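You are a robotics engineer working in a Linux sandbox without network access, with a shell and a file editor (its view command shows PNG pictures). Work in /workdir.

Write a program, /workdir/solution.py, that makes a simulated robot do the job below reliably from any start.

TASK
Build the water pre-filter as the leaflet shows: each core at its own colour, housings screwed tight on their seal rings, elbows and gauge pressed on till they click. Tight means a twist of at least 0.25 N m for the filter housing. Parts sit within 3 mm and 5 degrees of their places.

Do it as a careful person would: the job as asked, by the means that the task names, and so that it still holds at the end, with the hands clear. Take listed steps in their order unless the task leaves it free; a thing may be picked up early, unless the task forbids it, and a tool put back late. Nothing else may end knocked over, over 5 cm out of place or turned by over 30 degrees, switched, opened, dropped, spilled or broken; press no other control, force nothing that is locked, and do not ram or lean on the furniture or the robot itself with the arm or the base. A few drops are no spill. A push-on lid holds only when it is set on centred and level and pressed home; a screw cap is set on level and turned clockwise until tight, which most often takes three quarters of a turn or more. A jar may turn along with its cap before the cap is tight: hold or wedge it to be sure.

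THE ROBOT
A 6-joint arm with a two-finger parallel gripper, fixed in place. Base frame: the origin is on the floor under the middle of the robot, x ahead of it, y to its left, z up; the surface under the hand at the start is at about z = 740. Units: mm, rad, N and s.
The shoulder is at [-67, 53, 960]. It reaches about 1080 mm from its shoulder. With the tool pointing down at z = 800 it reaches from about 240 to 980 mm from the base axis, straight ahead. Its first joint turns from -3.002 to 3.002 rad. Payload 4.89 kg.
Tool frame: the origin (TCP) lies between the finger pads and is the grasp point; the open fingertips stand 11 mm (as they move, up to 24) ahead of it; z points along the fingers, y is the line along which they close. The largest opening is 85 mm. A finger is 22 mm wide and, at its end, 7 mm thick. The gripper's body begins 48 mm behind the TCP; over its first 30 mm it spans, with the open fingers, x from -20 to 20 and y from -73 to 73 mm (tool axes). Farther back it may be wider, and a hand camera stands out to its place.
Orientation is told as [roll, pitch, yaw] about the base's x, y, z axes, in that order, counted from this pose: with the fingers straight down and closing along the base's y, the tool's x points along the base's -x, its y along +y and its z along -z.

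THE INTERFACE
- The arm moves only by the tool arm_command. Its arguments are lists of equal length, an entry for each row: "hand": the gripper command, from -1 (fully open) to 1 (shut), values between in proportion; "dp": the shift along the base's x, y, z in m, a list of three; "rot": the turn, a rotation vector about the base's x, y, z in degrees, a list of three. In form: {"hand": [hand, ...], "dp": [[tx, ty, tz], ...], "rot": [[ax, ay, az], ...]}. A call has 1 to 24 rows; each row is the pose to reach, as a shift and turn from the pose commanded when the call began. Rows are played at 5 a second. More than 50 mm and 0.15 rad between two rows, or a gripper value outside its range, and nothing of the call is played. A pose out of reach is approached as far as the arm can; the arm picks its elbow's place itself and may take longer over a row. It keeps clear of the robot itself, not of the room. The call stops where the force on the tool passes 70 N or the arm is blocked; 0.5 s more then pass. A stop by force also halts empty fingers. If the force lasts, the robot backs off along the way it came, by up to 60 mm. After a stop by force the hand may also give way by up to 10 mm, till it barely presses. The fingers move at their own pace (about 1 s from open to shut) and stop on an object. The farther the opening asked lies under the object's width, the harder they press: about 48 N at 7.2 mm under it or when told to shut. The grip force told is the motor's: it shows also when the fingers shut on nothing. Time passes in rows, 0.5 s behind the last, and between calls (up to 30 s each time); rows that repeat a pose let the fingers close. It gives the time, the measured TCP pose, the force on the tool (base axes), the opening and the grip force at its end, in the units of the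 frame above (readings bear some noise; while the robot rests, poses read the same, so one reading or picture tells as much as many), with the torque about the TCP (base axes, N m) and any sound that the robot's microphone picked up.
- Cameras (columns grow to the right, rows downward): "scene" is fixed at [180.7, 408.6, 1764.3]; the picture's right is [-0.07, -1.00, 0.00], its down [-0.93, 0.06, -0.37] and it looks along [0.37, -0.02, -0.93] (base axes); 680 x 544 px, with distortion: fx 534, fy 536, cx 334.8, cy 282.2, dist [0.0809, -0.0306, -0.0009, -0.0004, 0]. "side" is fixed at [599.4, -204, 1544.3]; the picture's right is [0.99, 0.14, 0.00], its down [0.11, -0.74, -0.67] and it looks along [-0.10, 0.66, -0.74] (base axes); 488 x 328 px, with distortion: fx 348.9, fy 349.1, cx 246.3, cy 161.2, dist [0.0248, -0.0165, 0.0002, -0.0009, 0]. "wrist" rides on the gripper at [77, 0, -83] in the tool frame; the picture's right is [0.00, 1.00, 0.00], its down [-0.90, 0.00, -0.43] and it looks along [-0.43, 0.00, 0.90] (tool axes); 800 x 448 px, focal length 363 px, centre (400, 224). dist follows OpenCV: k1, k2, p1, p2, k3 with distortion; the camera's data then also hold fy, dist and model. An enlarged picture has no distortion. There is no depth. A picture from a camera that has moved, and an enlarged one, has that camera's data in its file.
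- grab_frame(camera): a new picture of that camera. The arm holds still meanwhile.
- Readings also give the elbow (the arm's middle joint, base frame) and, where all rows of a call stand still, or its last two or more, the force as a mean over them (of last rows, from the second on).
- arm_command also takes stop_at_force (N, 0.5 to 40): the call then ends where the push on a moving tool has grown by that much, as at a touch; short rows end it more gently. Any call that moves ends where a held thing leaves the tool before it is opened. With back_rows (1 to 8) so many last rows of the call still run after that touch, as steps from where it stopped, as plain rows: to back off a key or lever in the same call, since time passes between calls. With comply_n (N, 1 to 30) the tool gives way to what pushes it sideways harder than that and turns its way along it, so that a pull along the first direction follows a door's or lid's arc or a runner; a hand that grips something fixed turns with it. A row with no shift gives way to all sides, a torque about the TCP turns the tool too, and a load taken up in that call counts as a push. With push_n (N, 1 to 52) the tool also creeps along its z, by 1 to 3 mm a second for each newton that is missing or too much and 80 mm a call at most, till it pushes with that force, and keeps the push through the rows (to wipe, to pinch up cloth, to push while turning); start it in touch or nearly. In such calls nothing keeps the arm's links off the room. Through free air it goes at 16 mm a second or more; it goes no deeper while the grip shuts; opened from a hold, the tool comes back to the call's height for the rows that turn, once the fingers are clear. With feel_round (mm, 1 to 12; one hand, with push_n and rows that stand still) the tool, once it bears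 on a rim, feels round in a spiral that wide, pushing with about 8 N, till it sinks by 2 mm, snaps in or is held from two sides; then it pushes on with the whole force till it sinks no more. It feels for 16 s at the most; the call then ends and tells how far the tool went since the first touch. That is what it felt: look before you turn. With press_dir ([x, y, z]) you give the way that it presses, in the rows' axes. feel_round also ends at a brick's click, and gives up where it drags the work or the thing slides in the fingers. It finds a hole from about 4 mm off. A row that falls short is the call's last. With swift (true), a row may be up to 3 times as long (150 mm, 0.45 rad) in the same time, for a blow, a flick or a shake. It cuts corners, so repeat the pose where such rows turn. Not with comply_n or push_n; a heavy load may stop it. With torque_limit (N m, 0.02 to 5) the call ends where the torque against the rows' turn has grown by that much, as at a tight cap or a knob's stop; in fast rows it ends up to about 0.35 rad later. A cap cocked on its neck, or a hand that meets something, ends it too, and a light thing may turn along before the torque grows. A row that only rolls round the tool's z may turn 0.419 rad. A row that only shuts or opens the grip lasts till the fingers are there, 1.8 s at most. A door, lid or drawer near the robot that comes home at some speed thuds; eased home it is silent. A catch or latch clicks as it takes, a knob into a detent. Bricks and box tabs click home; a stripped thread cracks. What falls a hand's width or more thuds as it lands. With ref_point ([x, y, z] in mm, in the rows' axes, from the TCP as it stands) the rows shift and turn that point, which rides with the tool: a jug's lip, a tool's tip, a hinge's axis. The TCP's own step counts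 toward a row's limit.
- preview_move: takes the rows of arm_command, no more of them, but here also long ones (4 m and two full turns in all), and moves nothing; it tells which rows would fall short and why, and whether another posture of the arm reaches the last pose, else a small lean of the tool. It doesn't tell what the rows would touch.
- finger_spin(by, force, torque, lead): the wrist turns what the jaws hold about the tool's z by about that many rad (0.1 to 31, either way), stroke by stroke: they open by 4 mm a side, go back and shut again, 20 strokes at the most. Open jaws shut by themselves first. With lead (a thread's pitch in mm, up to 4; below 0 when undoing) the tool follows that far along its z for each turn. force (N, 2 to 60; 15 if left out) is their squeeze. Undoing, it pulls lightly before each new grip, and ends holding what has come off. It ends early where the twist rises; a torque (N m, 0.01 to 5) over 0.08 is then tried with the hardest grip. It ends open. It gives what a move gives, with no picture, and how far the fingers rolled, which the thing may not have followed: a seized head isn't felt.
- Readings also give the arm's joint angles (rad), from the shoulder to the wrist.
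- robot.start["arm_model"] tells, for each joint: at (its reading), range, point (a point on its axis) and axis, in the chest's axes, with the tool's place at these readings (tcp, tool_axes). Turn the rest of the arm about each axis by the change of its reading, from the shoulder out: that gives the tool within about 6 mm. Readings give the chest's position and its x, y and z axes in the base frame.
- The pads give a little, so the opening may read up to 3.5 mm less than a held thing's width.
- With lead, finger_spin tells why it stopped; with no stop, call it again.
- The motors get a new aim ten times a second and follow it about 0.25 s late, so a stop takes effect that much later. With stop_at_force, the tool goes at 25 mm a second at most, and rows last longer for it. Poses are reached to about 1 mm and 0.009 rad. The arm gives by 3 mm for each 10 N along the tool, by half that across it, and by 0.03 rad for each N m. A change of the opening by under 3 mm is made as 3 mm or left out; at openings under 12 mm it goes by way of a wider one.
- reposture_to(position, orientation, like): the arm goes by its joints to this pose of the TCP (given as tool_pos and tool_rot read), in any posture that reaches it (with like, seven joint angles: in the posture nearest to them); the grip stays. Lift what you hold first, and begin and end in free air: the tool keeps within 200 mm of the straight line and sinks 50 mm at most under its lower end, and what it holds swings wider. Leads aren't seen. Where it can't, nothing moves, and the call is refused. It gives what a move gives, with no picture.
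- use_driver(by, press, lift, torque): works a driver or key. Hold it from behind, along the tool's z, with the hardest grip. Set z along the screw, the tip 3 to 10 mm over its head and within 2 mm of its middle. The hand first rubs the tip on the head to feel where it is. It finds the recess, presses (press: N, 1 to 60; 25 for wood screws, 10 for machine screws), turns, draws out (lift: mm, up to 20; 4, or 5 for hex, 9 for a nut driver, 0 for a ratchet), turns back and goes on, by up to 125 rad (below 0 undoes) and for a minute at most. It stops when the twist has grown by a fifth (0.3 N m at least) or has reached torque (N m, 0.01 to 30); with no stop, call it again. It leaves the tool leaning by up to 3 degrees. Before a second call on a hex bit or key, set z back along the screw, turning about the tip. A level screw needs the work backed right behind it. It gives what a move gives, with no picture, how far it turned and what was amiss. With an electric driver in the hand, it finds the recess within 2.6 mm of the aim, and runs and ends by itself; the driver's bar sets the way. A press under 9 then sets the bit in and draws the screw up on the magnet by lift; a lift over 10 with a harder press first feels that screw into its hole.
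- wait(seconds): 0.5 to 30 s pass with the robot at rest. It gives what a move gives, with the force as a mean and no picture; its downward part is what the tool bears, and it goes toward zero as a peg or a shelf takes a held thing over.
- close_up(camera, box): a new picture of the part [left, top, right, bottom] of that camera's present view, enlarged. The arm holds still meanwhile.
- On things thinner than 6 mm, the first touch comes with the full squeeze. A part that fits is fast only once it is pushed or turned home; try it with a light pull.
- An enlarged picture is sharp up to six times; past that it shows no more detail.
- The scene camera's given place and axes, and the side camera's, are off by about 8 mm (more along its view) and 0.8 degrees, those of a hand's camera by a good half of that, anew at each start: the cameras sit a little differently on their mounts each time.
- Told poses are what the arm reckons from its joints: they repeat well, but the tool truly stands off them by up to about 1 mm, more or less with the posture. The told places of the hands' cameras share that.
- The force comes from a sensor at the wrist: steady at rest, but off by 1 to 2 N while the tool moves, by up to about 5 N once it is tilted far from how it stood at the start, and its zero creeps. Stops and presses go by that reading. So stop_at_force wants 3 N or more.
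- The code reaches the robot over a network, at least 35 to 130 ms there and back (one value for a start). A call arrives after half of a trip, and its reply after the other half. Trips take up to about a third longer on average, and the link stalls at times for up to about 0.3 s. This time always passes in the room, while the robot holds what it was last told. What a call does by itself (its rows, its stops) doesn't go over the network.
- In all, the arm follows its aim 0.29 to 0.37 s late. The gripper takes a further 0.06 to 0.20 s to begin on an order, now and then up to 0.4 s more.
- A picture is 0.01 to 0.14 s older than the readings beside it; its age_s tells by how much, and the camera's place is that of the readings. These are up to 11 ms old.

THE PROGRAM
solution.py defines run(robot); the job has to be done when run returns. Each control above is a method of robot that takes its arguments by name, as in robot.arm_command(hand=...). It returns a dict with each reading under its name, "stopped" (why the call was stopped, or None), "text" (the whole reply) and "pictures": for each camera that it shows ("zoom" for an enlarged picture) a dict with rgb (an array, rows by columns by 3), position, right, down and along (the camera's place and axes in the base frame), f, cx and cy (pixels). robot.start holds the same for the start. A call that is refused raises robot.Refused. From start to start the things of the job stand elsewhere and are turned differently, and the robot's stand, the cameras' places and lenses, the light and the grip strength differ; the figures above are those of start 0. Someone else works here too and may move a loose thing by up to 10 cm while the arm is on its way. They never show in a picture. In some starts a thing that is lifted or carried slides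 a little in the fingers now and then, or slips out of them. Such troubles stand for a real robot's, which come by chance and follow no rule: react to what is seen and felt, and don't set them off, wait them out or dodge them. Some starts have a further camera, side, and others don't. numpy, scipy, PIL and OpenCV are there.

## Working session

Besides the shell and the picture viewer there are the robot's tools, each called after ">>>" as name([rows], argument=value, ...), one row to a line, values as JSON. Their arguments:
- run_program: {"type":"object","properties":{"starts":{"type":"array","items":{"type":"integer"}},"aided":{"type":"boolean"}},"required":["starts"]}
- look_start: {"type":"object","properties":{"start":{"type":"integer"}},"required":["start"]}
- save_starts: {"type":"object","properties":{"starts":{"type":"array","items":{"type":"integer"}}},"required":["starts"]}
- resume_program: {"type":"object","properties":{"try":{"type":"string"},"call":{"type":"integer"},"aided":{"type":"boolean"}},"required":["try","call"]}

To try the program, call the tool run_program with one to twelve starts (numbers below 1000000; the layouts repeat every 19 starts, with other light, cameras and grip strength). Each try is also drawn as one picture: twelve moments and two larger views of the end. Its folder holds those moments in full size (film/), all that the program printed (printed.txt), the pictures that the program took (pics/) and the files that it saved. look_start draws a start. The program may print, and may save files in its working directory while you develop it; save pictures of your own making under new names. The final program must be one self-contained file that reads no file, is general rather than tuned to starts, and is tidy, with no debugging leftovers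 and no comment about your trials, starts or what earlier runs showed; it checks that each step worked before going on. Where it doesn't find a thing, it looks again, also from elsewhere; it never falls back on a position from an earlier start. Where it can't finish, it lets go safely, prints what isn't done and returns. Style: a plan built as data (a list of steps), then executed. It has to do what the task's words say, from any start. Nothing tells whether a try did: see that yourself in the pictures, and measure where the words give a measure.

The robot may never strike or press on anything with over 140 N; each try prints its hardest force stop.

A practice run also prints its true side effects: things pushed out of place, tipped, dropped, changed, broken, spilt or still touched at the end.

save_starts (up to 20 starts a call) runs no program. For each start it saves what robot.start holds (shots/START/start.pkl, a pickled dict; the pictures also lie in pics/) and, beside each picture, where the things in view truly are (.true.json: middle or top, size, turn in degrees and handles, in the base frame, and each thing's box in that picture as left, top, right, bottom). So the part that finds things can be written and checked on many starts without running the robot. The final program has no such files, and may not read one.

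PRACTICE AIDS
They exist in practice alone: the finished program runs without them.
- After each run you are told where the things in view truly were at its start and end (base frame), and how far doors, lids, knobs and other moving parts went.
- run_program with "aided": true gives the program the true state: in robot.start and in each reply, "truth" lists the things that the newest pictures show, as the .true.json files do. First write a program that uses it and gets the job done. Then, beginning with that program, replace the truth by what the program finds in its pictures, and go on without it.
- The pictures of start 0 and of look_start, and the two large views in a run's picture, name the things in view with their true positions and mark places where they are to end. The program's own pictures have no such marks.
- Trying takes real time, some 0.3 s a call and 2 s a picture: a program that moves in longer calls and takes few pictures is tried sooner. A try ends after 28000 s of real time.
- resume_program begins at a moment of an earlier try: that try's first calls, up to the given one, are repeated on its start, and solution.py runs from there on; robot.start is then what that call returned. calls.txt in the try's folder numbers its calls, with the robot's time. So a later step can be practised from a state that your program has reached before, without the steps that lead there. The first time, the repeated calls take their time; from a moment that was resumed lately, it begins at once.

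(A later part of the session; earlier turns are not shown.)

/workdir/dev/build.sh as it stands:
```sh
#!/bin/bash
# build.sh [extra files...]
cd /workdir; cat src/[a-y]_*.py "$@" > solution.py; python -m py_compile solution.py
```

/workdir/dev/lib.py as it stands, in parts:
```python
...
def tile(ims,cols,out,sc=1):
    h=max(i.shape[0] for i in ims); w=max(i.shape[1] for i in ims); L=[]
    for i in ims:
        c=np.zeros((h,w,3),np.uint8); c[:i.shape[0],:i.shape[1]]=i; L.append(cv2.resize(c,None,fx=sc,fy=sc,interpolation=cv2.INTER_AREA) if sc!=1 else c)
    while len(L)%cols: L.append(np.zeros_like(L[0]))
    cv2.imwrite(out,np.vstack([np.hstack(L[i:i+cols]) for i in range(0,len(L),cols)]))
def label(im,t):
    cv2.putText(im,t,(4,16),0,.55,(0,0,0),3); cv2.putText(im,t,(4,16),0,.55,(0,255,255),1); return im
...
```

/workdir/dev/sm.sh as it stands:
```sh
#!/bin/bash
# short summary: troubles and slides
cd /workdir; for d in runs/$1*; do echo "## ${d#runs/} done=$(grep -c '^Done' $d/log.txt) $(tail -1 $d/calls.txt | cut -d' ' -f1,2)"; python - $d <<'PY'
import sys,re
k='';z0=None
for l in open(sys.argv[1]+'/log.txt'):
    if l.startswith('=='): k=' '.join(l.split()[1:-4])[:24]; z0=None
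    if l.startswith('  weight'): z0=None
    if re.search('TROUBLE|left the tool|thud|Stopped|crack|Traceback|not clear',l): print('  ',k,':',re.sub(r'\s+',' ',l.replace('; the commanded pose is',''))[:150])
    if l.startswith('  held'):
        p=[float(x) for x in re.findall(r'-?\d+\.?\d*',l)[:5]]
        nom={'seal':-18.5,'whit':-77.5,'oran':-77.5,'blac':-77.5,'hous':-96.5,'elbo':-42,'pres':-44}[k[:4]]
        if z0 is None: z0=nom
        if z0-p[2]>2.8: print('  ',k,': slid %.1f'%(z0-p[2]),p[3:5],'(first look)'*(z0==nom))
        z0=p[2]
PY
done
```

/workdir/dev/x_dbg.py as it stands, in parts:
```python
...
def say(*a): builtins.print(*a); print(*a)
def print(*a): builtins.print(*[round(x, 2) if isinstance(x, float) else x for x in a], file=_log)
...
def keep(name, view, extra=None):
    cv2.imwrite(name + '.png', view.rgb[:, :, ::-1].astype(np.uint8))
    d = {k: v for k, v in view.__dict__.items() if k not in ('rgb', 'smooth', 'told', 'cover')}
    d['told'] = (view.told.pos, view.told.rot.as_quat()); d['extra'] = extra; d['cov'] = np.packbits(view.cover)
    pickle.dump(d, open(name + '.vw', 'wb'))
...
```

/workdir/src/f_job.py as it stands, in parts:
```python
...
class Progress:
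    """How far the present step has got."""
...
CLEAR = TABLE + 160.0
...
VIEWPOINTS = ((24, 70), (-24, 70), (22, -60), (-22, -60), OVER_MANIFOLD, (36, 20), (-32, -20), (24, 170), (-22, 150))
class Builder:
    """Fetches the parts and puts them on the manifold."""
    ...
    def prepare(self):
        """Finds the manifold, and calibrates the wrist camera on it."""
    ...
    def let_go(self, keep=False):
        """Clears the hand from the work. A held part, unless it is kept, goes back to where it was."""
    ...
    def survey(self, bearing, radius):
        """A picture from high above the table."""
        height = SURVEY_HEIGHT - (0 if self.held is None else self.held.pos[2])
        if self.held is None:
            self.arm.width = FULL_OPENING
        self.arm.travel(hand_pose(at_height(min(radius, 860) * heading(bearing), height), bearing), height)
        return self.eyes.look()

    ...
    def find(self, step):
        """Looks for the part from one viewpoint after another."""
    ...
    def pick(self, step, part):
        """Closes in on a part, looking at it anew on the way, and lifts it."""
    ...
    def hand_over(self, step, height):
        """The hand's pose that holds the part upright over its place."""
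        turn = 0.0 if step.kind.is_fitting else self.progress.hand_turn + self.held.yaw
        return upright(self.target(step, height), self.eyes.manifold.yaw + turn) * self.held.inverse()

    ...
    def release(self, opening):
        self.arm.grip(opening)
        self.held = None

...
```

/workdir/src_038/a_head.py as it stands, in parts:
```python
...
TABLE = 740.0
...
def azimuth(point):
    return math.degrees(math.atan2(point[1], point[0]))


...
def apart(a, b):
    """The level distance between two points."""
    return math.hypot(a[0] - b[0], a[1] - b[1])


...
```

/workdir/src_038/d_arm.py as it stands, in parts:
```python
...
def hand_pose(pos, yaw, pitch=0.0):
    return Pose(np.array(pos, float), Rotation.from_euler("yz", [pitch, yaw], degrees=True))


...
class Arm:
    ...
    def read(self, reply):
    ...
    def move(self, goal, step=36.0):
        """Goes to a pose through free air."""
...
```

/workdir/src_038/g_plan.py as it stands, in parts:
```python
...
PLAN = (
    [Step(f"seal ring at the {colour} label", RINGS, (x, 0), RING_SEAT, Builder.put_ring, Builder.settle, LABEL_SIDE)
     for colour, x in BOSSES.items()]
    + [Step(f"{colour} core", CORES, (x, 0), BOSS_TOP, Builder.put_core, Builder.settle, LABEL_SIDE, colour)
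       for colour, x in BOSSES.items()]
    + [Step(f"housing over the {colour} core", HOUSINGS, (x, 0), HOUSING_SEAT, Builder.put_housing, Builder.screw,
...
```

>>> run_program(starts=[70,71,72,73,74,75,76,77,78,79,80,81])

```text
start 70: the program ran to its end; ended at 1114 s after 574 calls; force stops 0; side effects: none; picture: runs/039_start70/film.png
truly, at the start (base frame, mm): filter manifold middle [505.0, 644.0, 774.0], turned -34.0 degrees; seal ring middle [119.0, 852.0, 754.0], turned -53.0 degrees; white filter core middle [215.0, 924.0, 786.0], turned -53.0 degrees; seal ring middle [165.0, 792.0, 754.0], turned -53.0 degrees; orange filter core middle [260.0, 865.0, 786.0], turned -53.0 degrees; seal ring middle [210.0, 732.0, 754.0], turned -53.0 degrees; black filter core middle [305.0, 805.0, 786.0], turned -53.0 degrees; filter housing middle [643.0, 453.0, 794.0], turned -45.0 degrees; filter housing middle [750.0, 453.0, 794.0], turned -45.0 degrees; filter housing middle [750.0, 346.0, 794.0], turned -45.0 degrees; elbow fitting middle [647.0, 329.0, 761.0], turned -45.0 degrees; elbow fitting middle [689.0, 286.0, 761.0], turned -45.0 degrees; pressure gauge middle [595.0, 383.0, 762.0], turned -45.0 degrees
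truly, at the end (base frame, mm): filter manifold middle [504.0, 643.0, 774.0], turned -35.0 degrees; seal ring middle [511.0, 652.0, 776.0], turned -123.0 degrees; white filter core middle [443.0, 699.0, 830.0], turned -54.0 degrees; seal ring middle [444.0, 698.0, 776.0], turned -126.0 degrees; orange filter core middle [510.0, 652.0, 830.0], turned -55.0 degrees; seal ring middle [578.0, 605.0, 776.0], turned -126.0 degrees; black filter core middle [578.0, 605.0, 830.0], turned -60.0 degrees; filter housing middle [578.0, 605.0, 829.0], turned -24.0 degrees; filter housing middle [510.0, 652.0, 829.0], turned -50.0 degrees; filter housing middle [443.0, 699.0, 829.0], turned -12.0 degrees; elbow fitting middle [396.0, 737.0, 785.0], turned -36.0 degrees; elbow fitting middle [631.0, 574.0, 785.0], turned -35.0 degrees; pressure gauge middle [371.0, 693.0, 786.0], turned -35.0 degrees; filter core tray middle [244.0, 853.0, 748.0], turned -53.0 degrees; pre-filter leaflet middle [679.0, 820.0, 873.0], turned -45.0 degrees

start 71: the program ran to its end; ended at 1172 s after 569 calls; force stops 0; side effects: none; picture: runs/039_start71/film.png
truly, at the start (base frame, mm): filter manifold middle [519.0, 474.0, 774.0], turned -170.0 degrees; seal ring middle [255.0, 721.0, 754.0], turned -29.0 degrees; white filter core middle [312.0, 827.0, 786.0], turned -29.0 degrees; seal ring middle [321.0, 685.0, 754.0], turned -29.0 degrees; orange filter core middle [378.0, 791.0, 786.0], turned -29.0 degrees; seal ring middle [386.0, 649.0, 754.0], turned -29.0 degrees; black filter core middle [444.0, 755.0, 786.0], turned -29.0 degrees; filter housing middle [785.0, 382.0, 794.0], turned -45.0 degrees; filter housing middle [891.0, 382.0, 794.0],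 turned -45.0 degrees; filter housing middle [891.0, 276.0, 794.0], turned -45.0 degrees; elbow fitting middle [788.0, 258.0, 761.0], turned -45.0 degrees; elbow fitting middle [831.0, 215.0, 761.0], turned -45.0 degrees; pressure gauge middle [737.0, 313.0, 762.0], turned -45.0 degrees
truly, at the end (base frame, mm): filter manifold middle [518.0, 474.0, 774.0], turned -170.0 degrees; seal ring middle [520.0, 463.0, 776.0], turned 18.0 degrees; white filter core middle [601.0, 477.0, 830.0], turned 168.0 degrees; seal ring middle [440.0, 450.0, 776.0], turned -71.0 degrees; orange filter core middle [521.0, 463.0, 830.0], turned 169.0 degrees; seal ring middle [601.0, 478.0, 776.0], turned -83.0 degrees; black filter core middle [439.0, 450.0, 830.0], turned -163.0 degrees; filter housing middle [439.0, 449.0, 829.0], turned -150.0 degrees; filter housing middle [520.0, 463.0, 829.0], turned -162.0 degrees; filter housing middle [601.0, 477.0, 829.0], turned -141.0 degrees; elbow fitting middle [662.0, 483.0, 785.0], turned -170.0 degrees; elbow fitting middle [380.0, 435.0, 785.0], turned -170.0 degrees; pressure gauge middle [649.0, 532.0, 786.0], turned -171.0 degrees; pre-filter leaflet middle [820.0, 749.0, 873.0], turned -45.0 degrees; filter housing tray middle [855.0, 346.0, 748.0], turned -45.0 degrees

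start 72: the program ran to its end; ended at 1202 s after 579 calls; force stops 0; side effects: none; picture: runs/039_start72/film.png
truly, at the start (base frame, mm): filter manifold middle [436.0, 564.0, 774.0], turned 98.0 degrees; seal ring middle [116.0, 791.0, 754.0], turned -23.0 degrees; white filter core middle [163.0, 901.0, 786.0], turned -23.0 degrees; seal ring middle [184.0, 761.0, 754.0], turned -23.0 degrees; orange filter core middle [232.0, 871.0, 786.0], turned -23.0 degrees; seal ring middle [253.0, 731.0, 754.0], turned -23.0 degrees; black filter core middle [301.0, 841.0, 786.0], turned -23.0 degrees; filter housing middle [643.0, 453.0, 794.0], turned -45.0 degrees; filter housing middle [750.0, 453.0, 794.0], turned -45.0 degrees; filter housing middle [750.0, 346.0, 794.0], turned -45.0 degrees; elbow fitting middle [647.0, 329.0, 761.0], turned -45.0 degrees; elbow fitting middle [689.0, 286.0, 761.0], turned -45.0 degrees; pressure gauge middle [595.0, 383.0, 762.0], turned -45.0 degrees; filter housing tray middle [714.0, 417.0, 748.0], turned -45.0 degrees
truly, at the end (base frame, mm): filter manifold middle [435.0, 564.0, 774.0], turned 98.0 degrees; seal ring middle [413.0, 643.0, 776.0], turned 131.0 degrees; white filter core middle [435.0, 481.0, 830.0], turned 79.0 degrees; seal ring middle [436.0, 481.0, 776.0], turned 6.0 degrees; orange filter core middle [424.0, 562.0, 830.0], turned 77.0 degrees; seal ring middle [424.0, 563.0, 776.0], turned -172.0 degrees; black filter core middle [413.0, 643.0, 830.0], turned 53.0 degrees; filter housing middle [435.0, 481.0, 829.0], turned 73.0 degrees; filter housing middle [413.0, 643.0, 829.0], turned -65.0 degrees; filter housing middle [424.0, 562.0, 829.0], turned 114.0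 degrees; elbow fitting middle [439.0, 420.0, 785.0], turned 98.0 degrees; elbow fitting middle [400.0, 703.0, 785.0], turned 98.0 degrees; pressure gauge middle [488.0, 432.0, 786.0], turned 97.0 degrees; filter housing tray middle [713.0, 416.0, 748.0], turned -45.0 degrees

start 73: the program ran to its end; ended at 1268 s after 597 calls; force stops 0; side effects: none; picture: runs/039_start73/film.png
truly, at the start (base frame, mm): filter manifold middle [516.0, 517.0, 774.0], turned 106.0 degrees; seal ring middle [137.0, 742.0, 754.0], turned -45.0 degrees; white filter core middle [222.0, 827.0, 786.0], turned -45.0 degrees; seal ring middle [190.0, 689.0, 754.0], turned -45.0 degrees; orange filter core middle [275.0, 774.0, 786.0], turned -45.0 degrees; seal ring middle [243.0, 636.0, 754.0], turned -45.0 degrees; black filter core middle [328.0, 721.0, 786.0], turned -45.0 degrees; filter housing middle [685.0, 337.0, 794.0], turned -44.0 degrees; filter housing middle [791.0, 338.0, 794.0], turned -44.0 degrees; filter housing middle [792.0, 232.0, 794.0], turned -44.0 degrees; elbow fitting middle [690.0, 213.0, 761.0], turned -44.0 degrees; elbow fitting middle [733.0, 171.0, 761.0], turned -44.0 degrees; pressure gauge middle [638.0, 267.0, 762.0], turned -44.0 degrees
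truly, at the end (base frame, mm): filter manifold middle [513.0, 517.0, 774.0], turned 106.0 degrees; seal ring middle [525.0, 436.0, 776.0], turned 87.0 degrees; white filter core middle [525.0, 435.0, 830.0], turned 89.0 degrees; seal ring middle [503.0, 514.0, 776.0], turned -8.0 degrees; orange filter core middle [503.0, 514.0, 830.0], turned 89.0 degrees; seal ring middle [480.0, 593.0, 776.0], turned 12.0 degrees; black filter core middle [480.0, 593.0, 830.0], turned 88.0 degrees; filter housing middle [526.0, 435.0, 829.0], turned 104.0 degrees; filter housing middle [503.0, 514.0, 829.0], turned 145.0 degrees; filter housing middle [480.0, 593.0, 829.0], turned 138.0 degrees; elbow fitting middle [458.0, 650.0, 785.0], turned 106.0 degrees; elbow fitting middle [538.0, 375.0, 785.0], turned 106.0 degrees; pressure gauge middle [585.0, 394.0, 786.0], turned 106.0 degrees; filter housing tray middle [756.0, 302.0, 748.0], turned -45.0 degrees; pre-filter leaflet middle [663.0, 746.0, 873.0], turned -46.0 degrees

start 74: the program ran to its end; ended at 1118 s after 544 calls; force stops 0; side effects: none; picture: runs/039_start74/film.png
truly, at the start (base frame, mm): filter manifold middle [355.0, 500.0, 774.0], turned -120.0 degrees; seal ring middle [100.0, 800.0, 754.0], turned -50.0 degrees; white filter core middle [192.0, 878.0, 786.0], turned -50.0 degrees; seal ring middle [149.0, 743.0, 754.0], turned -50.0 degrees; orange filter core middle [240.0, 821.0, 786.0], turned -50.0 degrees; seal ring middle [198.0, 686.0, 754.0], turned -50.0 degrees; black filter core middle [289.0, 764.0, 786.0], turned -50.0 degrees; filter housing middle [608.0, 417.0, 794.0], turned -45.0 degrees; filter housing middle [714.0, 417.0, 794.0], turned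 -45.0 degrees; filter housing middle [714.0, 311.0, 794.0], turned -45.0 degrees; elbow fitting middle [611.0, 293.0, 761.0], turned -45.0 degrees; elbow fitting middle [654.0, 251.0, 761.0], turned -45.0 degrees; pressure gauge middle [560.0, 348.0, 762.0], turned -45.0 degrees; filter housing tray middle [679.0, 382.0, 748.0], turned -45.0 degrees
truly, at the end (base frame, mm): filter manifold middle [354.0, 499.0, 774.0], turned -120.0 degrees; seal ring middle [322.0, 423.0, 776.0], turned 151.0 degrees; white filter core middle [404.0, 564.0, 830.0], turned -142.0 degrees; seal ring middle [364.0, 493.0, 776.0], turned 151.0 degrees; orange filter core middle [363.0, 494.0, 830.0], turned -141.0 degrees; seal ring middle [405.0, 564.0, 776.0], turned 151.0 degrees; black filter core middle [322.0, 423.0, 830.0], turned -142.0 degrees; filter housing middle [322.0, 422.0, 829.0], turned 154.0 degrees; filter housing middle [405.0, 564.0, 829.0], turned -72.0 degrees; filter housing middle [363.0, 493.0, 829.0], turned -97.0 degrees; elbow fitting middle [295.0, 367.0, 785.0], turned -120.0 degrees; elbow fitting middle [440.0, 614.0, 785.0], turned -120.0 degrees; pressure gauge middle [393.0, 635.0, 786.0], turned -121.0 degrees; pre-filter leaflet middle [659.0, 777.0, 873.0], turned -45.0 degrees; filter core tray middle [225.0, 808.0, 748.0], turned -50.0 degrees

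start 75: the program ran to its end; ended at 1054 s after 532 calls; force stops 0; side effects: none; picture: runs/039_start75/film.png
truly, at the start (base frame, mm): filter manifold middle [339.0, 490.0, 774.0], turned 2.0 degrees; seal ring middle [31.0, 760.0, 754.0], turned -45.0 degrees; white filter core middle [116.0, 845.0, 786.0], turned -45.0 degrees; seal ring middle [85.0, 707.0, 754.0], turned -45.0 degrees; orange filter core middle [169.0, 792.0, 786.0], turned -45.0 degrees; seal ring middle [138.0, 654.0, 754.0], turned -45.0 degrees; black filter core middle [222.0, 739.0, 786.0], turned -45.0 degrees; filter housing middle [567.0, 384.0, 794.0], turned -46.0 degrees; filter housing middle [674.0, 382.0, 794.0], turned -46.0 degrees; filter housing middle [672.0, 276.0, 794.0], turned -46.0 degrees; elbow fitting middle [569.0, 260.0, 761.0], turned -46.0 degrees; elbow fitting middle [610.0, 217.0, 761.0], turned -46.0 degrees; pressure gauge middle [518.0, 316.0, 762.0], turned -46.0 degrees; filter housing tray middle [638.0, 348.0, 748.0], turned -46.0 degrees
truly, at the end (base frame, mm): filter manifold middle [339.0, 490.0, 774.0], turned 2.0 degrees; seal ring middle [420.0, 504.0, 776.0], turned -94.0 degrees; white filter core middle [257.0, 499.0, 830.0], turned -18.0 degrees; seal ring middle [339.0, 502.0, 776.0], turned -85.0 degrees; orange filter core middle [339.0, 502.0, 830.0], turned -19.0 degrees; seal ring middle [258.0, 499.0, 776.0], turned -88.0 degrees; black filter core middle [421.0, 504.0, 830.0], turned -18.0 degrees; filter housing middle [339.0, 501.0, 829.0], turned 16.0 degrees; filter housing middle [257.0, 499.0, 829.0], turned 88.0 degrees; filter housing middle [421.0, 504.0, 829.0], turned 27.0 degrees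; elbow fitting middle [482.0, 510.0, 785.0], turned 0.0 degrees; elbow fitting middle [196.0, 502.0, 785.0], turned 2.0 degrees; pressure gauge middle [202.0, 451.0, 786.0], turned 2.0 degrees

start 76: the program ran to its end; ended at 1075 s after 543 calls; force stops 0; side effects: none; picture: runs/039_start76/film.png
truly, at the start (base frame, mm): filter manifold middle [556.0, 403.0, 774.0], turned 65.0 degrees; seal ring middle [196.0, 662.0, 754.0], turned -31.0 degrees; white filter core middle [258.0, 764.0, 786.0], turned -31.0 degrees; seal ring middle [260.0, 623.0, 754.0], turned -31.0 degrees; orange filter core middle [322.0, 726.0, 786.0], turned -31.0 degrees; seal ring middle [324.0, 584.0, 754.0], turned -31.0 degrees; black filter core middle [386.0, 687.0, 786.0], turned -31.0 degrees; filter housing middle [714.0, 311.0, 794.0], turned -45.0 degrees; filter housing middle [820.0, 311.0, 794.0], turned -45.0 degrees; filter housing middle [820.0, 205.0, 794.0], turned -45.0 degrees; elbow fitting middle [717.0, 187.0, 761.0], turned -45.0 degrees; elbow fitting middle [760.0, 145.0, 761.0], turned -45.0 degrees; pressure gauge middle [666.0, 242.0, 762.0], turned -45.0 degrees; filter core tray middle [311.0, 708.0, 748.0], turned -31.0 degrees
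truly, at the end (base frame, mm): filter manifold middle [556.0, 402.0, 774.0], turned 65.0 degrees; seal ring middle [510.0, 333.0, 776.0], turned -26.0 degrees; white filter core middle [510.0, 333.0, 830.0], turned 46.0 degrees; seal ring middle [581.0, 481.0, 776.0], turned 152.0 degrees; orange filter core middle [546.0, 407.0, 830.0], turned 45.0 degrees; seal ring middle [545.0, 407.0, 776.0], turned 158.0 degrees; black filter core middle [582.0, 481.0, 830.0], turned 70.0 degrees; filter housing middle [546.0, 407.0, 829.0], turned 43.0 degrees; filter housing middle [581.0, 481.0, 829.0], turned 17.0 degrees; filter housing middle [511.0, 333.0, 829.0], turned 100.0 degrees; elbow fitting middle [480.0, 280.0, 785.0], turned 65.0 degrees; elbow fitting middle [603.0, 538.0, 785.0], turned 64.0 degrees; pressure gauge middle [528.0, 263.0, 786.0], turned 65.0 degrees; filter housing tray middle [785.0, 276.0, 748.0], turned -45.0 degrees

start 77: the program ran to its end; ended at 1146 s after 558 calls; force stops 0; side effects: none; picture: runs/039_start77/film.png
truly, at the start (base frame, mm): filter manifold middle [542.0, 538.0, 774.0], turned 15.0 degrees; seal ring middle [178.0, 775.0, 754.0], turned -51.0 degrees; white filter core middle [272.0, 850.0, 786.0], turned -51.0 degrees; seal ring middle [225.0, 717.0, 754.0], turned -51.0 degrees; orange filter core middle [319.0, 792.0, 786.0], turned -51.0 degrees; seal ring middle [272.0, 658.0, 754.0], turned -51.0 degrees; black filter core middle [366.0, 733.0, 786.0], turned -51.0 degrees; filter housing middle [714.0, 382.0, 794.0], turned -45.0 degrees; filter housing middle [820.0, 382.0, 794.0], turned -45.0 degrees; filter housing middle [820.0, 276.0, 794.0], turned -45.0 degrees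; elbow fitting middle [717.0, 258.0, 761.0], turned -45.0 degrees; elbow fitting middle [760.0, 215.0, 761.0], turned -45.0 degrees; pressure gauge middle [666.0, 313.0, 762.0], turned -45.0 degrees; filter housing tray middle [785.0, 346.0, 748.0], turned -45.0 degrees
truly, at the end (base frame, mm): filter manifold middle [542.0, 538.0, 774.0], turned 14.0 degrees; seal ring middle [539.0, 549.0, 776.0], turned -76.0 degrees; white filter core middle [460.0, 528.0, 830.0], turned -7.0 degrees; seal ring middle [460.0, 529.0, 776.0], turned -72.0 degrees; orange filter core middle [539.0, 548.0, 830.0], turned -4.0 degrees; seal ring middle [618.0, 570.0, 776.0], turned -70.0 degrees; black filter core middle [619.0, 569.0, 830.0], turned -4.0 degrees; filter housing middle [539.0, 549.0, 829.0], turned 34.0 degrees; filter housing middle [460.0, 529.0, 829.0], turned -9.0 degrees; filter housing middle [619.0, 569.0, 829.0], turned 43.0 degrees; elbow fitting middle [677.0, 589.0, 785.0], turned 13.0 degrees; elbow fitting middle [400.0, 518.0, 785.0], turned 15.0 degrees; pressure gauge middle [417.0, 470.0, 786.0], turned 15.0 degrees

start 78: the program ran to its end; ended at 1201 s after 560 calls; force stops 0; side effects: none; picture: runs/039_start78/film.png
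truly, at the start (base frame, mm): filter manifold middle [513.0, 553.0, 774.0], turned -167.0 degrees; seal ring middle [224.0, 789.0, 754.0], turned -49.0 degrees; white filter core middle [315.0, 867.0, 786.0], turned -49.0 degrees; seal ring middle [273.0, 732.0, 754.0], turned -49.0 degrees; orange filter core middle [364.0, 811.0, 786.0], turned -49.0 degrees; seal ring middle [322.0, 675.0, 754.0], turned -49.0 degrees; black filter core middle [413.0, 754.0, 786.0], turned -49.0 degrees; filter housing middle [756.0, 399.0, 794.0], turned -44.0 degrees; filter housing middle [862.0, 400.0, 794.0], turned -44.0 degrees; filter housing middle [863.0, 294.0, 794.0], turned -44.0 degrees; elbow fitting middle [760.0, 275.0, 761.0], turned -44.0 degrees; elbow fitting middle [803.0, 233.0, 761.0], turned -44.0 degrees; pressure gauge middle [708.0, 329.0, 762.0], turned -44.0 degrees
truly, at the end (base frame, mm): filter manifold middle [512.0, 553.0, 774.0], turned -168.0 degrees; seal ring middle [434.0, 525.0, 776.0], turned 39.0 degrees; white filter core middle [594.0, 560.0, 830.0], turned 169.0 degrees; seal ring middle [515.0, 542.0, 776.0], turned 103.0 degrees; orange filter core middle [515.0, 542.0, 830.0], turned 173.0 degrees; seal ring middle [595.0, 559.0, 776.0], turned 104.0 degrees; black filter core middle [434.0, 525.0, 830.0], turned 176.0 degrees; filter housing middle [514.0, 542.0, 829.0], turned -150.0 degrees; filter housing middle [595.0, 559.0, 829.0], turned -172.0 degrees; filter housing middle [434.0, 525.0, 829.0], turned -121.0 degrees; elbow fitting middle [375.0, 508.0, 785.0], turned -168.0 degrees; elbow fitting middle [655.0, 567.0, 785.0], turned -168.0 degrees; pressure gauge middle [640.0, 616.0, 786.0], turned -168.0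 degrees; pre-filter leaflet middle [777.0, 803.0, 873.0], turned -45.0 degrees

start 79: the program ran to its end; ended at 1090 s after 532 calls; force stops 0; side effects: none; picture: runs/039_start79/film.png
truly, at the start (base frame, mm): filter manifold middle [396.0, 450.0, 774.0], turned -113.0 degrees; seal ring middle [77.0, 765.0, 754.0], turned -53.0 degrees; white filter core middle [173.0, 837.0, 786.0], turned -53.0 degrees; seal ring middle [122.0, 705.0, 754.0], turned -53.0 degrees; orange filter core middle [218.0, 776.0, 786.0], turned -53.0 degrees; seal ring middle [166.0, 645.0, 754.0], turned -53.0 degrees; black filter core middle [263.0, 716.0, 786.0], turned -53.0 degrees; filter housing middle [573.0, 382.0, 794.0], turned -45.0 degrees; filter housing middle [679.0, 382.0, 794.0], turned -45.0 degrees; filter housing middle [679.0, 276.0, 794.0], turned -45.0 degrees; elbow fitting middle [576.0, 258.0, 761.0], turned -45.0 degrees; elbow fitting middle [618.0, 215.0, 761.0], turned -45.0 degrees; pressure gauge middle [525.0, 313.0, 762.0], turned -45.0 degrees
truly, at the end (base frame, mm): filter manifold middle [390.0, 452.0, 774.0], turned -118.0 degrees; seal ring middle [439.0, 519.0, 776.0], turned 150.0 degrees; white filter core middle [438.0, 520.0, 830.0], turned -138.0 degrees; seal ring middle [361.0, 373.0, 776.0], turned 153.0 degrees; orange filter core middle [400.0, 447.0, 830.0], turned -139.0 degrees; seal ring middle [399.0, 446.0, 776.0], turned 152.0 degrees; black filter core middle [361.0, 375.0, 830.0], turned -144.0 degrees; filter housing middle [438.0, 519.0, 829.0], turned -140.0 degrees; filter housing middle [400.0, 447.0, 829.0], turned -102.0 degrees; filter housing middle [362.0, 374.0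, 829.0], turned -92.0 degrees; elbow fitting middle [337.0, 318.0, 785.0], turned -118.0 degrees; elbow fitting middle [471.0, 571.0, 785.0], turned -119.0 degrees; pressure gauge middle [424.0, 590.0, 786.0], turned -118.0 degrees; pre-filter leaflet middle [582.0, 791.0, 873.0], turned -46.0 degrees; filter core tray middle [202.0, 764.0, 748.0], turned -53.0 degrees

start 80: the program ran to its end; ended at 1026 s after 522 calls; force stops 0; side effects: none; picture: runs/039_start80/film.png
truly, at the start (base frame, mm): filter manifold middle [434.0, 587.0, 774.0], turned 25.0 degrees; seal ring middle [118.0, 811.0, 754.0], turned -48.0 degrees; white filter core middle [207.0, 890.0, 786.0], turned -48.0 degrees; seal ring middle [167.0, 755.0, 754.0], turned -48.0 degrees; orange filter core middle [257.0, 834.0, 786.0], turned -48.0 degrees; seal ring middle [217.0, 698.0, 754.0], turned -48.0 degrees; black filter core middle [307.0, 778.0, 786.0], turned -48.0 degrees; filter housing middle [643.0, 453.0, 794.0], turned -45.0 degrees; filter housing middle [750.0, 453.0, 794.0], turned -45.0 degrees; filter housing middle [750.0, 346.0, 794.0], turned -45.0 degrees; elbow fitting middle [647.0, 329.0, 761.0], turned -45.0 degrees; elbow fitting middle [689.0, 286.0, 761.0], turned -45.0 degrees; pressure gauge middle [595.0, 383.0, 762.0], turned -45.0 degrees
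truly, at the end (base frame, mm): filter manifold middle [434.0, 586.0, 774.0], turned 25.0 degrees; seal ring middle [355.0, 562.0, 776.0], turned -62.0 degrees; white filter core middle [355.0, 561.0, 830.0], turned 5.0 degrees; seal ring middle [430.0, 596.0, 776.0], turned -63.0 degrees; orange filter core middle [430.0, 596.0, 830.0], turned 4.0 degrees; seal ring middle [504.0, 631.0, 776.0], turned -62.0 degrees; black filter core middle [503.0, 630.0, 830.0], turned 5.0 degrees; filter housing middle [355.0, 561.0, 829.0], turned 3.0 degrees; filter housing middle [429.0, 596.0, 829.0], turned 36.0 degrees; filter housing middle [504.0, 630.0, 829.0], turned 46.0 degrees; elbow fitting middle [557.0, 660.0, 785.0], turned 24.0 degrees; elbow fitting middle [298.0, 539.0, 785.0], turned 26.0 degrees; pressure gauge middle [324.0, 496.0, 786.0], turned 25.0 degrees

start 81: the program ran to its end; ended at 1109 s after 565 calls; force stops 0; side effects: none; picture: runs/039_start81/film.png
truly, at the start (base frame, mm): filter manifold middle [504.0, 611.0, 774.0], turned 51.0 degrees; seal ring middle [159.0, 857.0, 754.0], turned -37.0 degrees; white filter core middle [231.0, 953.0, 786.0], turned -37.0 degrees; seal ring middle [219.0, 812.0, 754.0], turned -37.0 degrees; orange filter core middle [291.0, 908.0, 786.0], turned -37.0 degrees; seal ring middle [280.0, 767.0, 754.0], turned -37.0 degrees; black filter core middle [351.0, 863.0, 786.0], turned -37.0 degrees; filter housing middle [679.0, 488.0, 794.0], turned -45.0 degrees; filter housing middle [785.0, 488.0, 794.0], turned -45.0 degrees; filter housing middle [785.0, 382.0, 794.0], turned -45.0 degrees; elbow fitting middle [682.0, 364.0, 761.0], turned -45.0 degrees; elbow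 fitting middle [725.0, 321.0, 761.0], turned -45.0 degrees; pressure gauge middle [631.0, 419.0, 762.0], turned -45.0 degrees
truly, at the end (base frame, mm): filter manifold middle [504.0, 611.0, 774.0], turned 50.0 degrees; seal ring middle [548.0, 681.0, 776.0], turned -38.0 degrees; white filter core middle [444.0, 555.0, 830.0], turned 32.0 degrees; seal ring middle [495.0, 618.0, 776.0], turned -38.0 degrees; orange filter core middle [495.0, 618.0, 830.0], turned 31.0 degrees; seal ring middle [444.0, 555.0, 776.0], turned -43.0 degrees; black filter core middle [548.0, 680.0, 830.0], turned 39.0 degrees; filter housing middle [496.0, 618.0, 829.0], turned 59.0 degrees; filter housing middle [443.0, 555.0, 829.0], turned 49.0 degrees; filter housing middle [548.0, 681.0, 829.0], turned 71.0 degrees; elbow fitting middle [584.0, 730.0, 785.0], turned 50.0 degrees; elbow fitting middle [401.0, 511.0, 785.0], turned 49.0 degrees; pressure gauge middle [443.0, 482.0, 786.0], turned 50.0 degrees
```

```bash
cd /workdir; dev/sm.sh 039
```

```text
## 039_start70 done=12 574 1114.0
## 039_start71 done=12 569 1172.0
## 039_start72 done=12 579 1201.7
   housing over the orange  : !! TROUBLE ('the part is no longer where it was',) call 280 
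## 039_start73 done=12 597 1268.1
   seal ring at the orange  : slid 3.2 [-0.53, 0.68] (first look)
## 039_start74 done=12 544 1117.6
   housing over the white c : !! TROUBLE ('the part is no longer where it was',) call 216 
## 039_start75 done=12 532 1054.2
## 039_start76 done=12 543 1074.8
## 039_start77 done=12 558 1146.3
## 039_start78 done=12 560 1200.7
## 039_start79 done=12 532 1090.4
## 039_start80 done=12 522 1026.4
## 039_start81 done=12 565 1108.6
```

```bash
cd /workdir; cp -r src src_039; cat > dev/x_drop.py <<'EOF'

def xrun(robot):
    b = Builder(robot); _B[0] = b; b.prepare(); arm = b.arm
    rng = np.random.default_rng(int(abs(b.eyes.manifold.pos[0])))
    for s in [PLAN[i] for i in (3, 4, 5, 9, 10, 11, 6, 7)]:
        try:
            b.progress = Progress(); b.pick(s, b.find(s))
            goal = b.hand_over(s, CLEAR - TABLE); share = rng.uniform(0, .6)
            arm.move(hand_pose(arm.aim.pos + share * (goal.pos - arm.aim.pos), arm.aim.yaw, rng.uniform(-8, 0)))
            b.release(85); robot.wait(seconds=3)
        except Trouble as t: say(s.name, t); b.let_go()
    m = b.eyes.manifold; T = {}
    say('calls', _calls[0])
    for i, vp in enumerate(VIEWPOINTS[:5] + ((15, -220), (-15, -220))):
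        v = b.survey(azimuth(m.pos) + vp[0], apart(m.pos, (0, 0)) + vp[1])
        keep(f'ov{i}', v, (m.pos, m.yaw, robot.last))
        for t in robot.last or []: T[(t['name'], tuple(np.round(t['centre'], -1)))] = t
    for t in T.values():
        if 'ring' not in t['name']: print({k: v for k, v in t.items() if k not in ('box', 'boxes')})
EOF
dev/build.sh dev/x_dbg.py dev/x_drop.py
```

```text
(no output)
```

>>> run_program(starts=[0,1,2,4], aided=true)

```text
start 0: the program ran to its end; ended at 334 s after 182 calls; force stops 0; side effects: pf core3 was dropped, not set down; pf housing3 was dropped, not set down; pf housing2 was dropped, not set down; pf core2 was dropped, not set down; picture: runs/040_start0/film.png
truly, at the start (base frame, mm): filter manifold middle [556.0, 403.0, 774.0], turned 65.0 degrees; seal ring middle [196.0, 662.0, 754.0], turned -31.0 degrees; white filter core middle [258.0, 764.0, 786.0], turned -31.0 degrees; seal ring middle [260.0, 623.0, 754.0], turned -31.0 degrees; orange filter core middle [322.0, 726.0, 786.0], turned -31.0 degrees; seal ring middle [324.0, 584.0, 754.0], turned -31.0 degrees; black filter core middle [386.0, 687.0, 786.0], turned -31.0 degrees; filter housing middle [714.0, 311.0, 794.0], turned -45.0 degrees; filter housing middle [820.0, 311.0, 794.0], turned -45.0 degrees; filter housing middle [820.0, 205.0, 794.0], turned -45.0 degrees; elbow fitting middle [717.0, 187.0, 761.0], turned -45.0 degrees; elbow fitting middle [760.0, 145.0, 761.0], turned -45.0 degrees; pressure gauge middle [666.0, 242.0, 762.0], turned -45.0 degrees; filter core tray middle [311.0, 708.0, 748.0], turned -31.0 degrees
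truly, at the end (base frame, mm): filter manifold middle [556.0, 403.0, 774.0], turned 65.0 degrees; seal ring middle [196.0, 662.0, 754.0], turned -31.0 degrees; white filter core middle [450.0, 589.0, 757.0], turned -103.0 degrees; seal ring middle [260.0, 623.0, 754.0], turned -31.0 degrees; orange filter core middle [363.0, 596.0, 767.0], turned -47.0 degrees; seal ring middle [315.0, 584.0, 754.0], turned -36.0 degrees; black filter core middle [504.0, 692.0, 757.0], turned -31.0 degrees; filter housing middle [713.0, 315.0, 794.0], turned -47.0 degrees; filter housing middle [882.0, 358.0, 779.0], turned -68.0 degrees; filter housing middle [718.0, 232.0, 778.0], turned -8.0 degrees; elbow fitting middle [767.0, 375.0, 753.0], turned -127.0 degrees; elbow fitting middle [760.0, 144.0, 761.0], turned -45.0 degrees; pressure gauge middle [655.0, 260.0, 759.0], turned -56.0 degrees
calls 167

start 1: the program ran to its end; ended at 323 s after 177 calls; force stops 0; side effects: none; picture: runs/040_start1/film.png
truly, at the start (base frame, mm): filter manifold middle [542.0, 538.0, 774.0], turned 15.0 degrees; seal ring middle [178.0, 775.0, 754.0], turned -51.0 degrees; white filter core middle [272.0, 850.0, 786.0], turned -51.0 degrees; seal ring middle [225.0, 717.0, 754.0], turned -51.0 degrees; orange filter core middle [319.0, 792.0, 786.0], turned -51.0 degrees; seal ring middle [272.0, 658.0, 754.0], turned -51.0 degrees; black filter core middle [366.0, 733.0, 786.0], turned -51.0 degrees; filter housing middle [714.0, 382.0, 794.0], turned -45.0 degrees; filter housing middle [820.0, 382.0, 794.0], turned -45.0 degrees; filter housing middle [820.0, 276.0, 794.0], turned -45.0 degrees; elbow fitting middle [717.0, 258.0, 761.0], turned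 -45.0 degrees; elbow fitting middle [760.0, 215.0, 761.0], turned -45.0 degrees; pressure gauge middle [666.0, 313.0, 762.0], turned -45.0 degrees; filter core tray middle [303.0, 779.0, 748.0], turned -51.0 degrees
truly, at the end (base frame, mm): filter manifold middle [542.0, 538.0, 774.0], turned 15.0 degrees; seal ring middle [178.0, 775.0, 754.0], turned -51.0 degrees; white filter core middle [330.0, 748.0, 786.0], turned -35.0 degrees; seal ring middle [225.0, 717.0, 754.0], turned -51.0 degrees; orange filter core middle [319.0, 792.0, 786.0], turned -51.0 degrees; seal ring middle [272.0, 658.0, 754.0], turned -51.0 degrees; black filter core middle [366.0, 733.0, 786.0], turned -51.0 degrees; filter housing middle [714.0, 381.0, 794.0], turned -45.0 degrees; filter housing middle [734.0, 519.0, 769.0], turned -28.0 degrees; filter housing middle [824.0, 278.0, 794.0], turned -45.0 degrees; elbow fitting middle [592.0, 250.0, 750.0], turned 166.0 degrees; elbow fitting middle [747.0, 268.0, 761.0], turned -45.0 degrees; pressure gauge middle [674.0, 414.0, 762.0], turned 154.0 degrees
orange core the hand met something on its way down
black core the hand met something on its way down
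calls 162

start 2: the program ran to its end; ended at 308 s after 167 calls; force stops 0; side effects: pf core2 was dropped, not set down; pf core3 was dropped, not set down; pf housing1 was dropped, not set down; picture: runs/040_start2/film.png
truly, at the start (base frame, mm): filter manifold middle [513.0, 553.0, 774.0], turned -167.0 degrees; seal ring middle [224.0, 789.0, 754.0], turned -49.0 degrees; white filter core middle [315.0, 867.0, 786.0], turned -49.0 degrees; seal ring middle [273.0, 732.0, 754.0], turned -49.0 degrees; orange filter core middle [364.0, 811.0, 786.0], turned -49.0 degrees; seal ring middle [322.0, 675.0, 754.0], turned -49.0 degrees; black filter core middle [413.0, 754.0, 786.0], turned -49.0 degrees; filter housing middle [756.0, 399.0, 794.0], turned -44.0 degrees; filter housing middle [862.0, 400.0, 794.0], turned -44.0 degrees; filter housing middle [863.0, 294.0, 794.0], turned -44.0 degrees; elbow fitting middle [760.0, 275.0, 761.0], turned -44.0 degrees; elbow fitting middle [803.0, 233.0, 761.0], turned -44.0 degrees; pressure gauge middle [708.0, 329.0, 762.0], turned -44.0 degrees
truly, at the end (base frame, mm): filter manifold middle [513.0, 553.0, 774.0], turned -167.0 degrees; seal ring middle [224.0, 789.0, 754.0], turned -49.0 degrees; white filter core middle [489.0, 663.0, 757.0], turned -92.0 degrees; seal ring middle [273.0, 732.0, 754.0], turned -49.0 degrees; orange filter core middle [428.0, 849.0, 761.0], turned -41.0 degrees; seal ring middle [322.0, 675.0, 754.0], turned -49.0 degrees; black filter core middle [444.0, 627.0, 757.0], turned -94.0 degrees; filter housing middle [728.0, 404.0, 779.0], turned -176.0 degrees; filter housing middle [946.0, 377.0, 794.0], turned -44.0 degrees; filter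 housing middle [865.0, 296.0, 794.0], turned -45.0 degrees; elbow fitting middle [660.0, 393.0, 749.0], turned 1.0 degrees; elbow fitting middle [677.0, 359.0, 761.0], turned -51.0 degrees; pressure gauge middle [708.0, 328.0, 762.0], turned -45.0 degrees
pressure gauge the hand met something on its way down
housing over the white core the part is no longer where it was
calls 152

start 4: the program ran to its end; ended at 340 s after 183 calls; force stops 0; side effects: pf housing1 was dropped, not set down; pf core2 was dropped, not set down; pf core3 was dropped, not set down; picture: runs/040_start4/film.png
truly, at the start (base frame, mm): filter manifold middle [434.0, 587.0, 774.0], turned 25.0 degrees; seal ring middle [118.0, 811.0, 754.0], turned -48.0 degrees; white filter core middle [207.0, 890.0, 786.0], turned -48.0 degrees; seal ring middle [167.0, 755.0, 754.0], turned -48.0 degrees; orange filter core middle [257.0, 834.0, 786.0], turned -48.0 degrees; seal ring middle [217.0, 698.0, 754.0], turned -48.0 degrees; black filter core middle [307.0, 778.0, 786.0], turned -48.0 degrees; filter housing middle [643.0, 453.0, 794.0], turned -45.0 degrees; filter housing middle [750.0, 453.0, 794.0], turned -45.0 degrees; filter housing middle [750.0, 346.0, 794.0], turned -45.0 degrees; elbow fitting middle [647.0, 329.0, 761.0], turned -45.0 degrees; elbow fitting middle [689.0, 286.0, 761.0], turned -45.0 degrees; pressure gauge middle [595.0, 383.0, 762.0], turned -45.0 degrees
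truly, at the end (base frame, mm): filter manifold middle [434.0, 587.0, 774.0], turned 25.0 degrees; seal ring middle [118.0, 811.0, 754.0], turned -48.0 degrees; white filter core middle [305.0, 830.0, 761.0], turned -41.0 degrees; seal ring middle [167.0, 755.0, 754.0], turned -48.0 degrees; orange filter core middle [358.0, 661.0, 757.0], turned 77.0 degrees; seal ring middle [217.0, 699.0, 754.0], turned -48.0 degrees; black filter core middle [449.0, 734.0, 757.0], turned 71.0 degrees; filter housing middle [512.0, 532.0, 781.0], turned -15.0 degrees; filter housing middle [749.0, 452.0, 794.0], turned -45.0 degrees; filter housing middle [753.0, 349.0, 794.0], turned -45.0 degrees; elbow fitting middle [488.0, 304.0, 750.0], turned -112.0 degrees; elbow fitting middle [624.0, 406.0, 753.0], turned 94.0 degrees; pressure gauge middle [518.0, 480.0, 758.0], turned -119.0 degrees
housing over the white core the part is not in the fingers
calls 168
```

```bash
cd /workdir; for d in runs/040_*; do echo "## $d"; grep "^{" $d/log.txt | python -c "
import sys
for l in sys.stdin:
    t=eval(l)
    if 'tray' in t['name'] or 'leaf' in t['name'] or 'manif' in t['name']: continue
    print(t['name'][:14],t['centre'],t.get('size'),t.get('yaw'),t.get('tilt'),[k for k in t if k not in ('name','centre','size','yaw','tilt')])
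"; done | cut -c1-120; python - <<'EOF'
exec(open('/workdir/dev/lib.py').read())
ims=[label(cv2.imread(f'{d}/ov{i}.png'),f'{d[-6:]} {i}') for d in sorted(glob.glob('runs/040_*')) for i in (2,3)]
tile(ims,2,'v/a.png',.9)
EOF
```

```text
## runs/040_start0
white filter c [450.0, 589.0, 757.0] [36.0, 34.0, 85.0] -103.0 90 ['foot_top_z']
orange filter  [363.0, 596.0, 767.0] [36.0, 34.0, 85.0] -47.0 81 ['foot_top_z']
black filter c [504.0, 692.0, 757.0] [36.0, 34.0, 85.0] -31.0 90 ['foot_top_z']
filter housing [713.0, 315.0, 794.0] [57.0, 57.0, 101.0] -47.0 0 ['foot_top_z']
filter housing [882.0, 358.0, 779.0] [57.0, 57.0, 101.0] -68.0 82 ['foot_top_z']
filter housing [718.0, 232.0, 778.0] [57.0, 57.0, 101.0] -8.0 83 ['foot_top_z']
elbow fitting [767.0, 375.0, 753.0] [20.0, 29.0, 34.0] -127.0 92 ['foot_top_z']
elbow fitting [760.0, 144.0, 761.0] [20.0, 29.0, 34.0] -45.0 0 ['foot_top_z']
pressure gauge [655.0, 260.0, 759.0] [38.0, 38.0, 36.0] -56.0 67 ['foot_top_z']
## runs/040_start1
white filter c [330.0, 748.0, 786.0] [36.0, 34.0, 85.0] -35.0 0 ['foot_top_z']
orange filter  [319.0, 792.0, 786.0] [36.0, 34.0, 85.0] -51.0 0 ['foot_top_z']
black filter c [366.0, 733.0, 786.0] [36.0, 34.0, 85.0] -51.0 0 ['foot_top_z']
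filter housing [714.0, 381.0, 794.0] [57.0, 57.0, 101.0] -45.0 0 ['foot_top_z']
filter housing [734.0, 519.0, 769.0] [57.0, 57.0, 101.0] -28.0 90 ['foot_top_z']
filter housing [824.0, 278.0, 794.0] [57.0, 57.0, 101.0] -45.0 0 ['foot_top_z']
elbow fitting [592.0, 250.0, 750.0] [20.0, 29.0, 34.0] 166.0 92 ['foot_top_z']
elbow fitting [747.0, 268.0, 761.0] [20.0, 29.0, 34.0] -45.0 0 ['foot_top_z']
pressure gauge [674.0, 414.0, 762.0] [38.0, 38.0, 36.0] 154.0 102 ['foot_top_z']
## runs/040_start2
white filter c [489.0, 663.0, 757.0] [36.0, 34.0, 85.0] -92.0 90 ['foot_top_z']
orange filter  [428.0, 849.0, 761.0] [36.0, 34.0, 85.0] -41.0 90 ['foot_top_z']
black filter c [444.0, 627.0, 757.0] [36.0, 34.0, 85.0] -94.0 90 ['foot_top_z']
filter housing [728.0, 404.0, 779.0] [57.0, 57.0, 101.0] -176.0 99 ['foot_top_z']
filter housing [946.0, 377.0, 794.0] [57.0, 57.0, 101.0] -44.0 0 ['foot_top_z']
filter housing [865.0, 296.0, 794.0] [57.0, 57.0, 101.0] -45.0 0 ['foot_top_z']
elbow fitting [660.0, 393.0, 749.0] [20.0, 29.0, 34.0] 1.0 92 ['foot_top_z']
elbow fitting [677.0, 359.0, 761.0] [20.0, 29.0, 34.0] -51.0 180 ['foot_top_z']
pressure gauge [708.0, 328.0, 762.0] [38.0, 38.0, 36.0] -45.0 0 ['foot_top_z']
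## runs/040_start4
white filter c [305.0, 830.0, 761.0] [36.0, 34.0, 85.0] -41.0 90 ['foot_top_z']
orange filter  [358.0, 661.0, 757.0] [36.0, 34.0, 85.0] 77.0 90 ['foot_top_z']
black filter c [449.0, 734.0, 757.0] [36.0, 34.0, 85.0] 71.0 90 ['foot_top_z']
filter housing [512.0, 532.0, 781.0] [57.0, 57.0, 101.0] -15.0 75 ['foot_top_z']
filter housing [749.0, 452.0, 794.0] [57.0, 57.0, 101.0] -45.0 0 ['foot_top_z']
filter housing [753.0, 349.0, 794.0] [57.0, 57.0, 101.0] -45.0 0 ['foot_top_z']
elbow fitting [488.0, 304.0, 750.0] [20.0, 29.0, 34.0] -112.0 92 ['foot_top_z']
elbow fitting [624.0, 406.0, 753.0] [20.0, 29.0, 34.0] 94.0 92 ['foot_top_z']
pressure gauge [518.0, 480.0, 758.0] [38.0, 38.0, 36.0] -119.0 180 ['foot_top_z']
```

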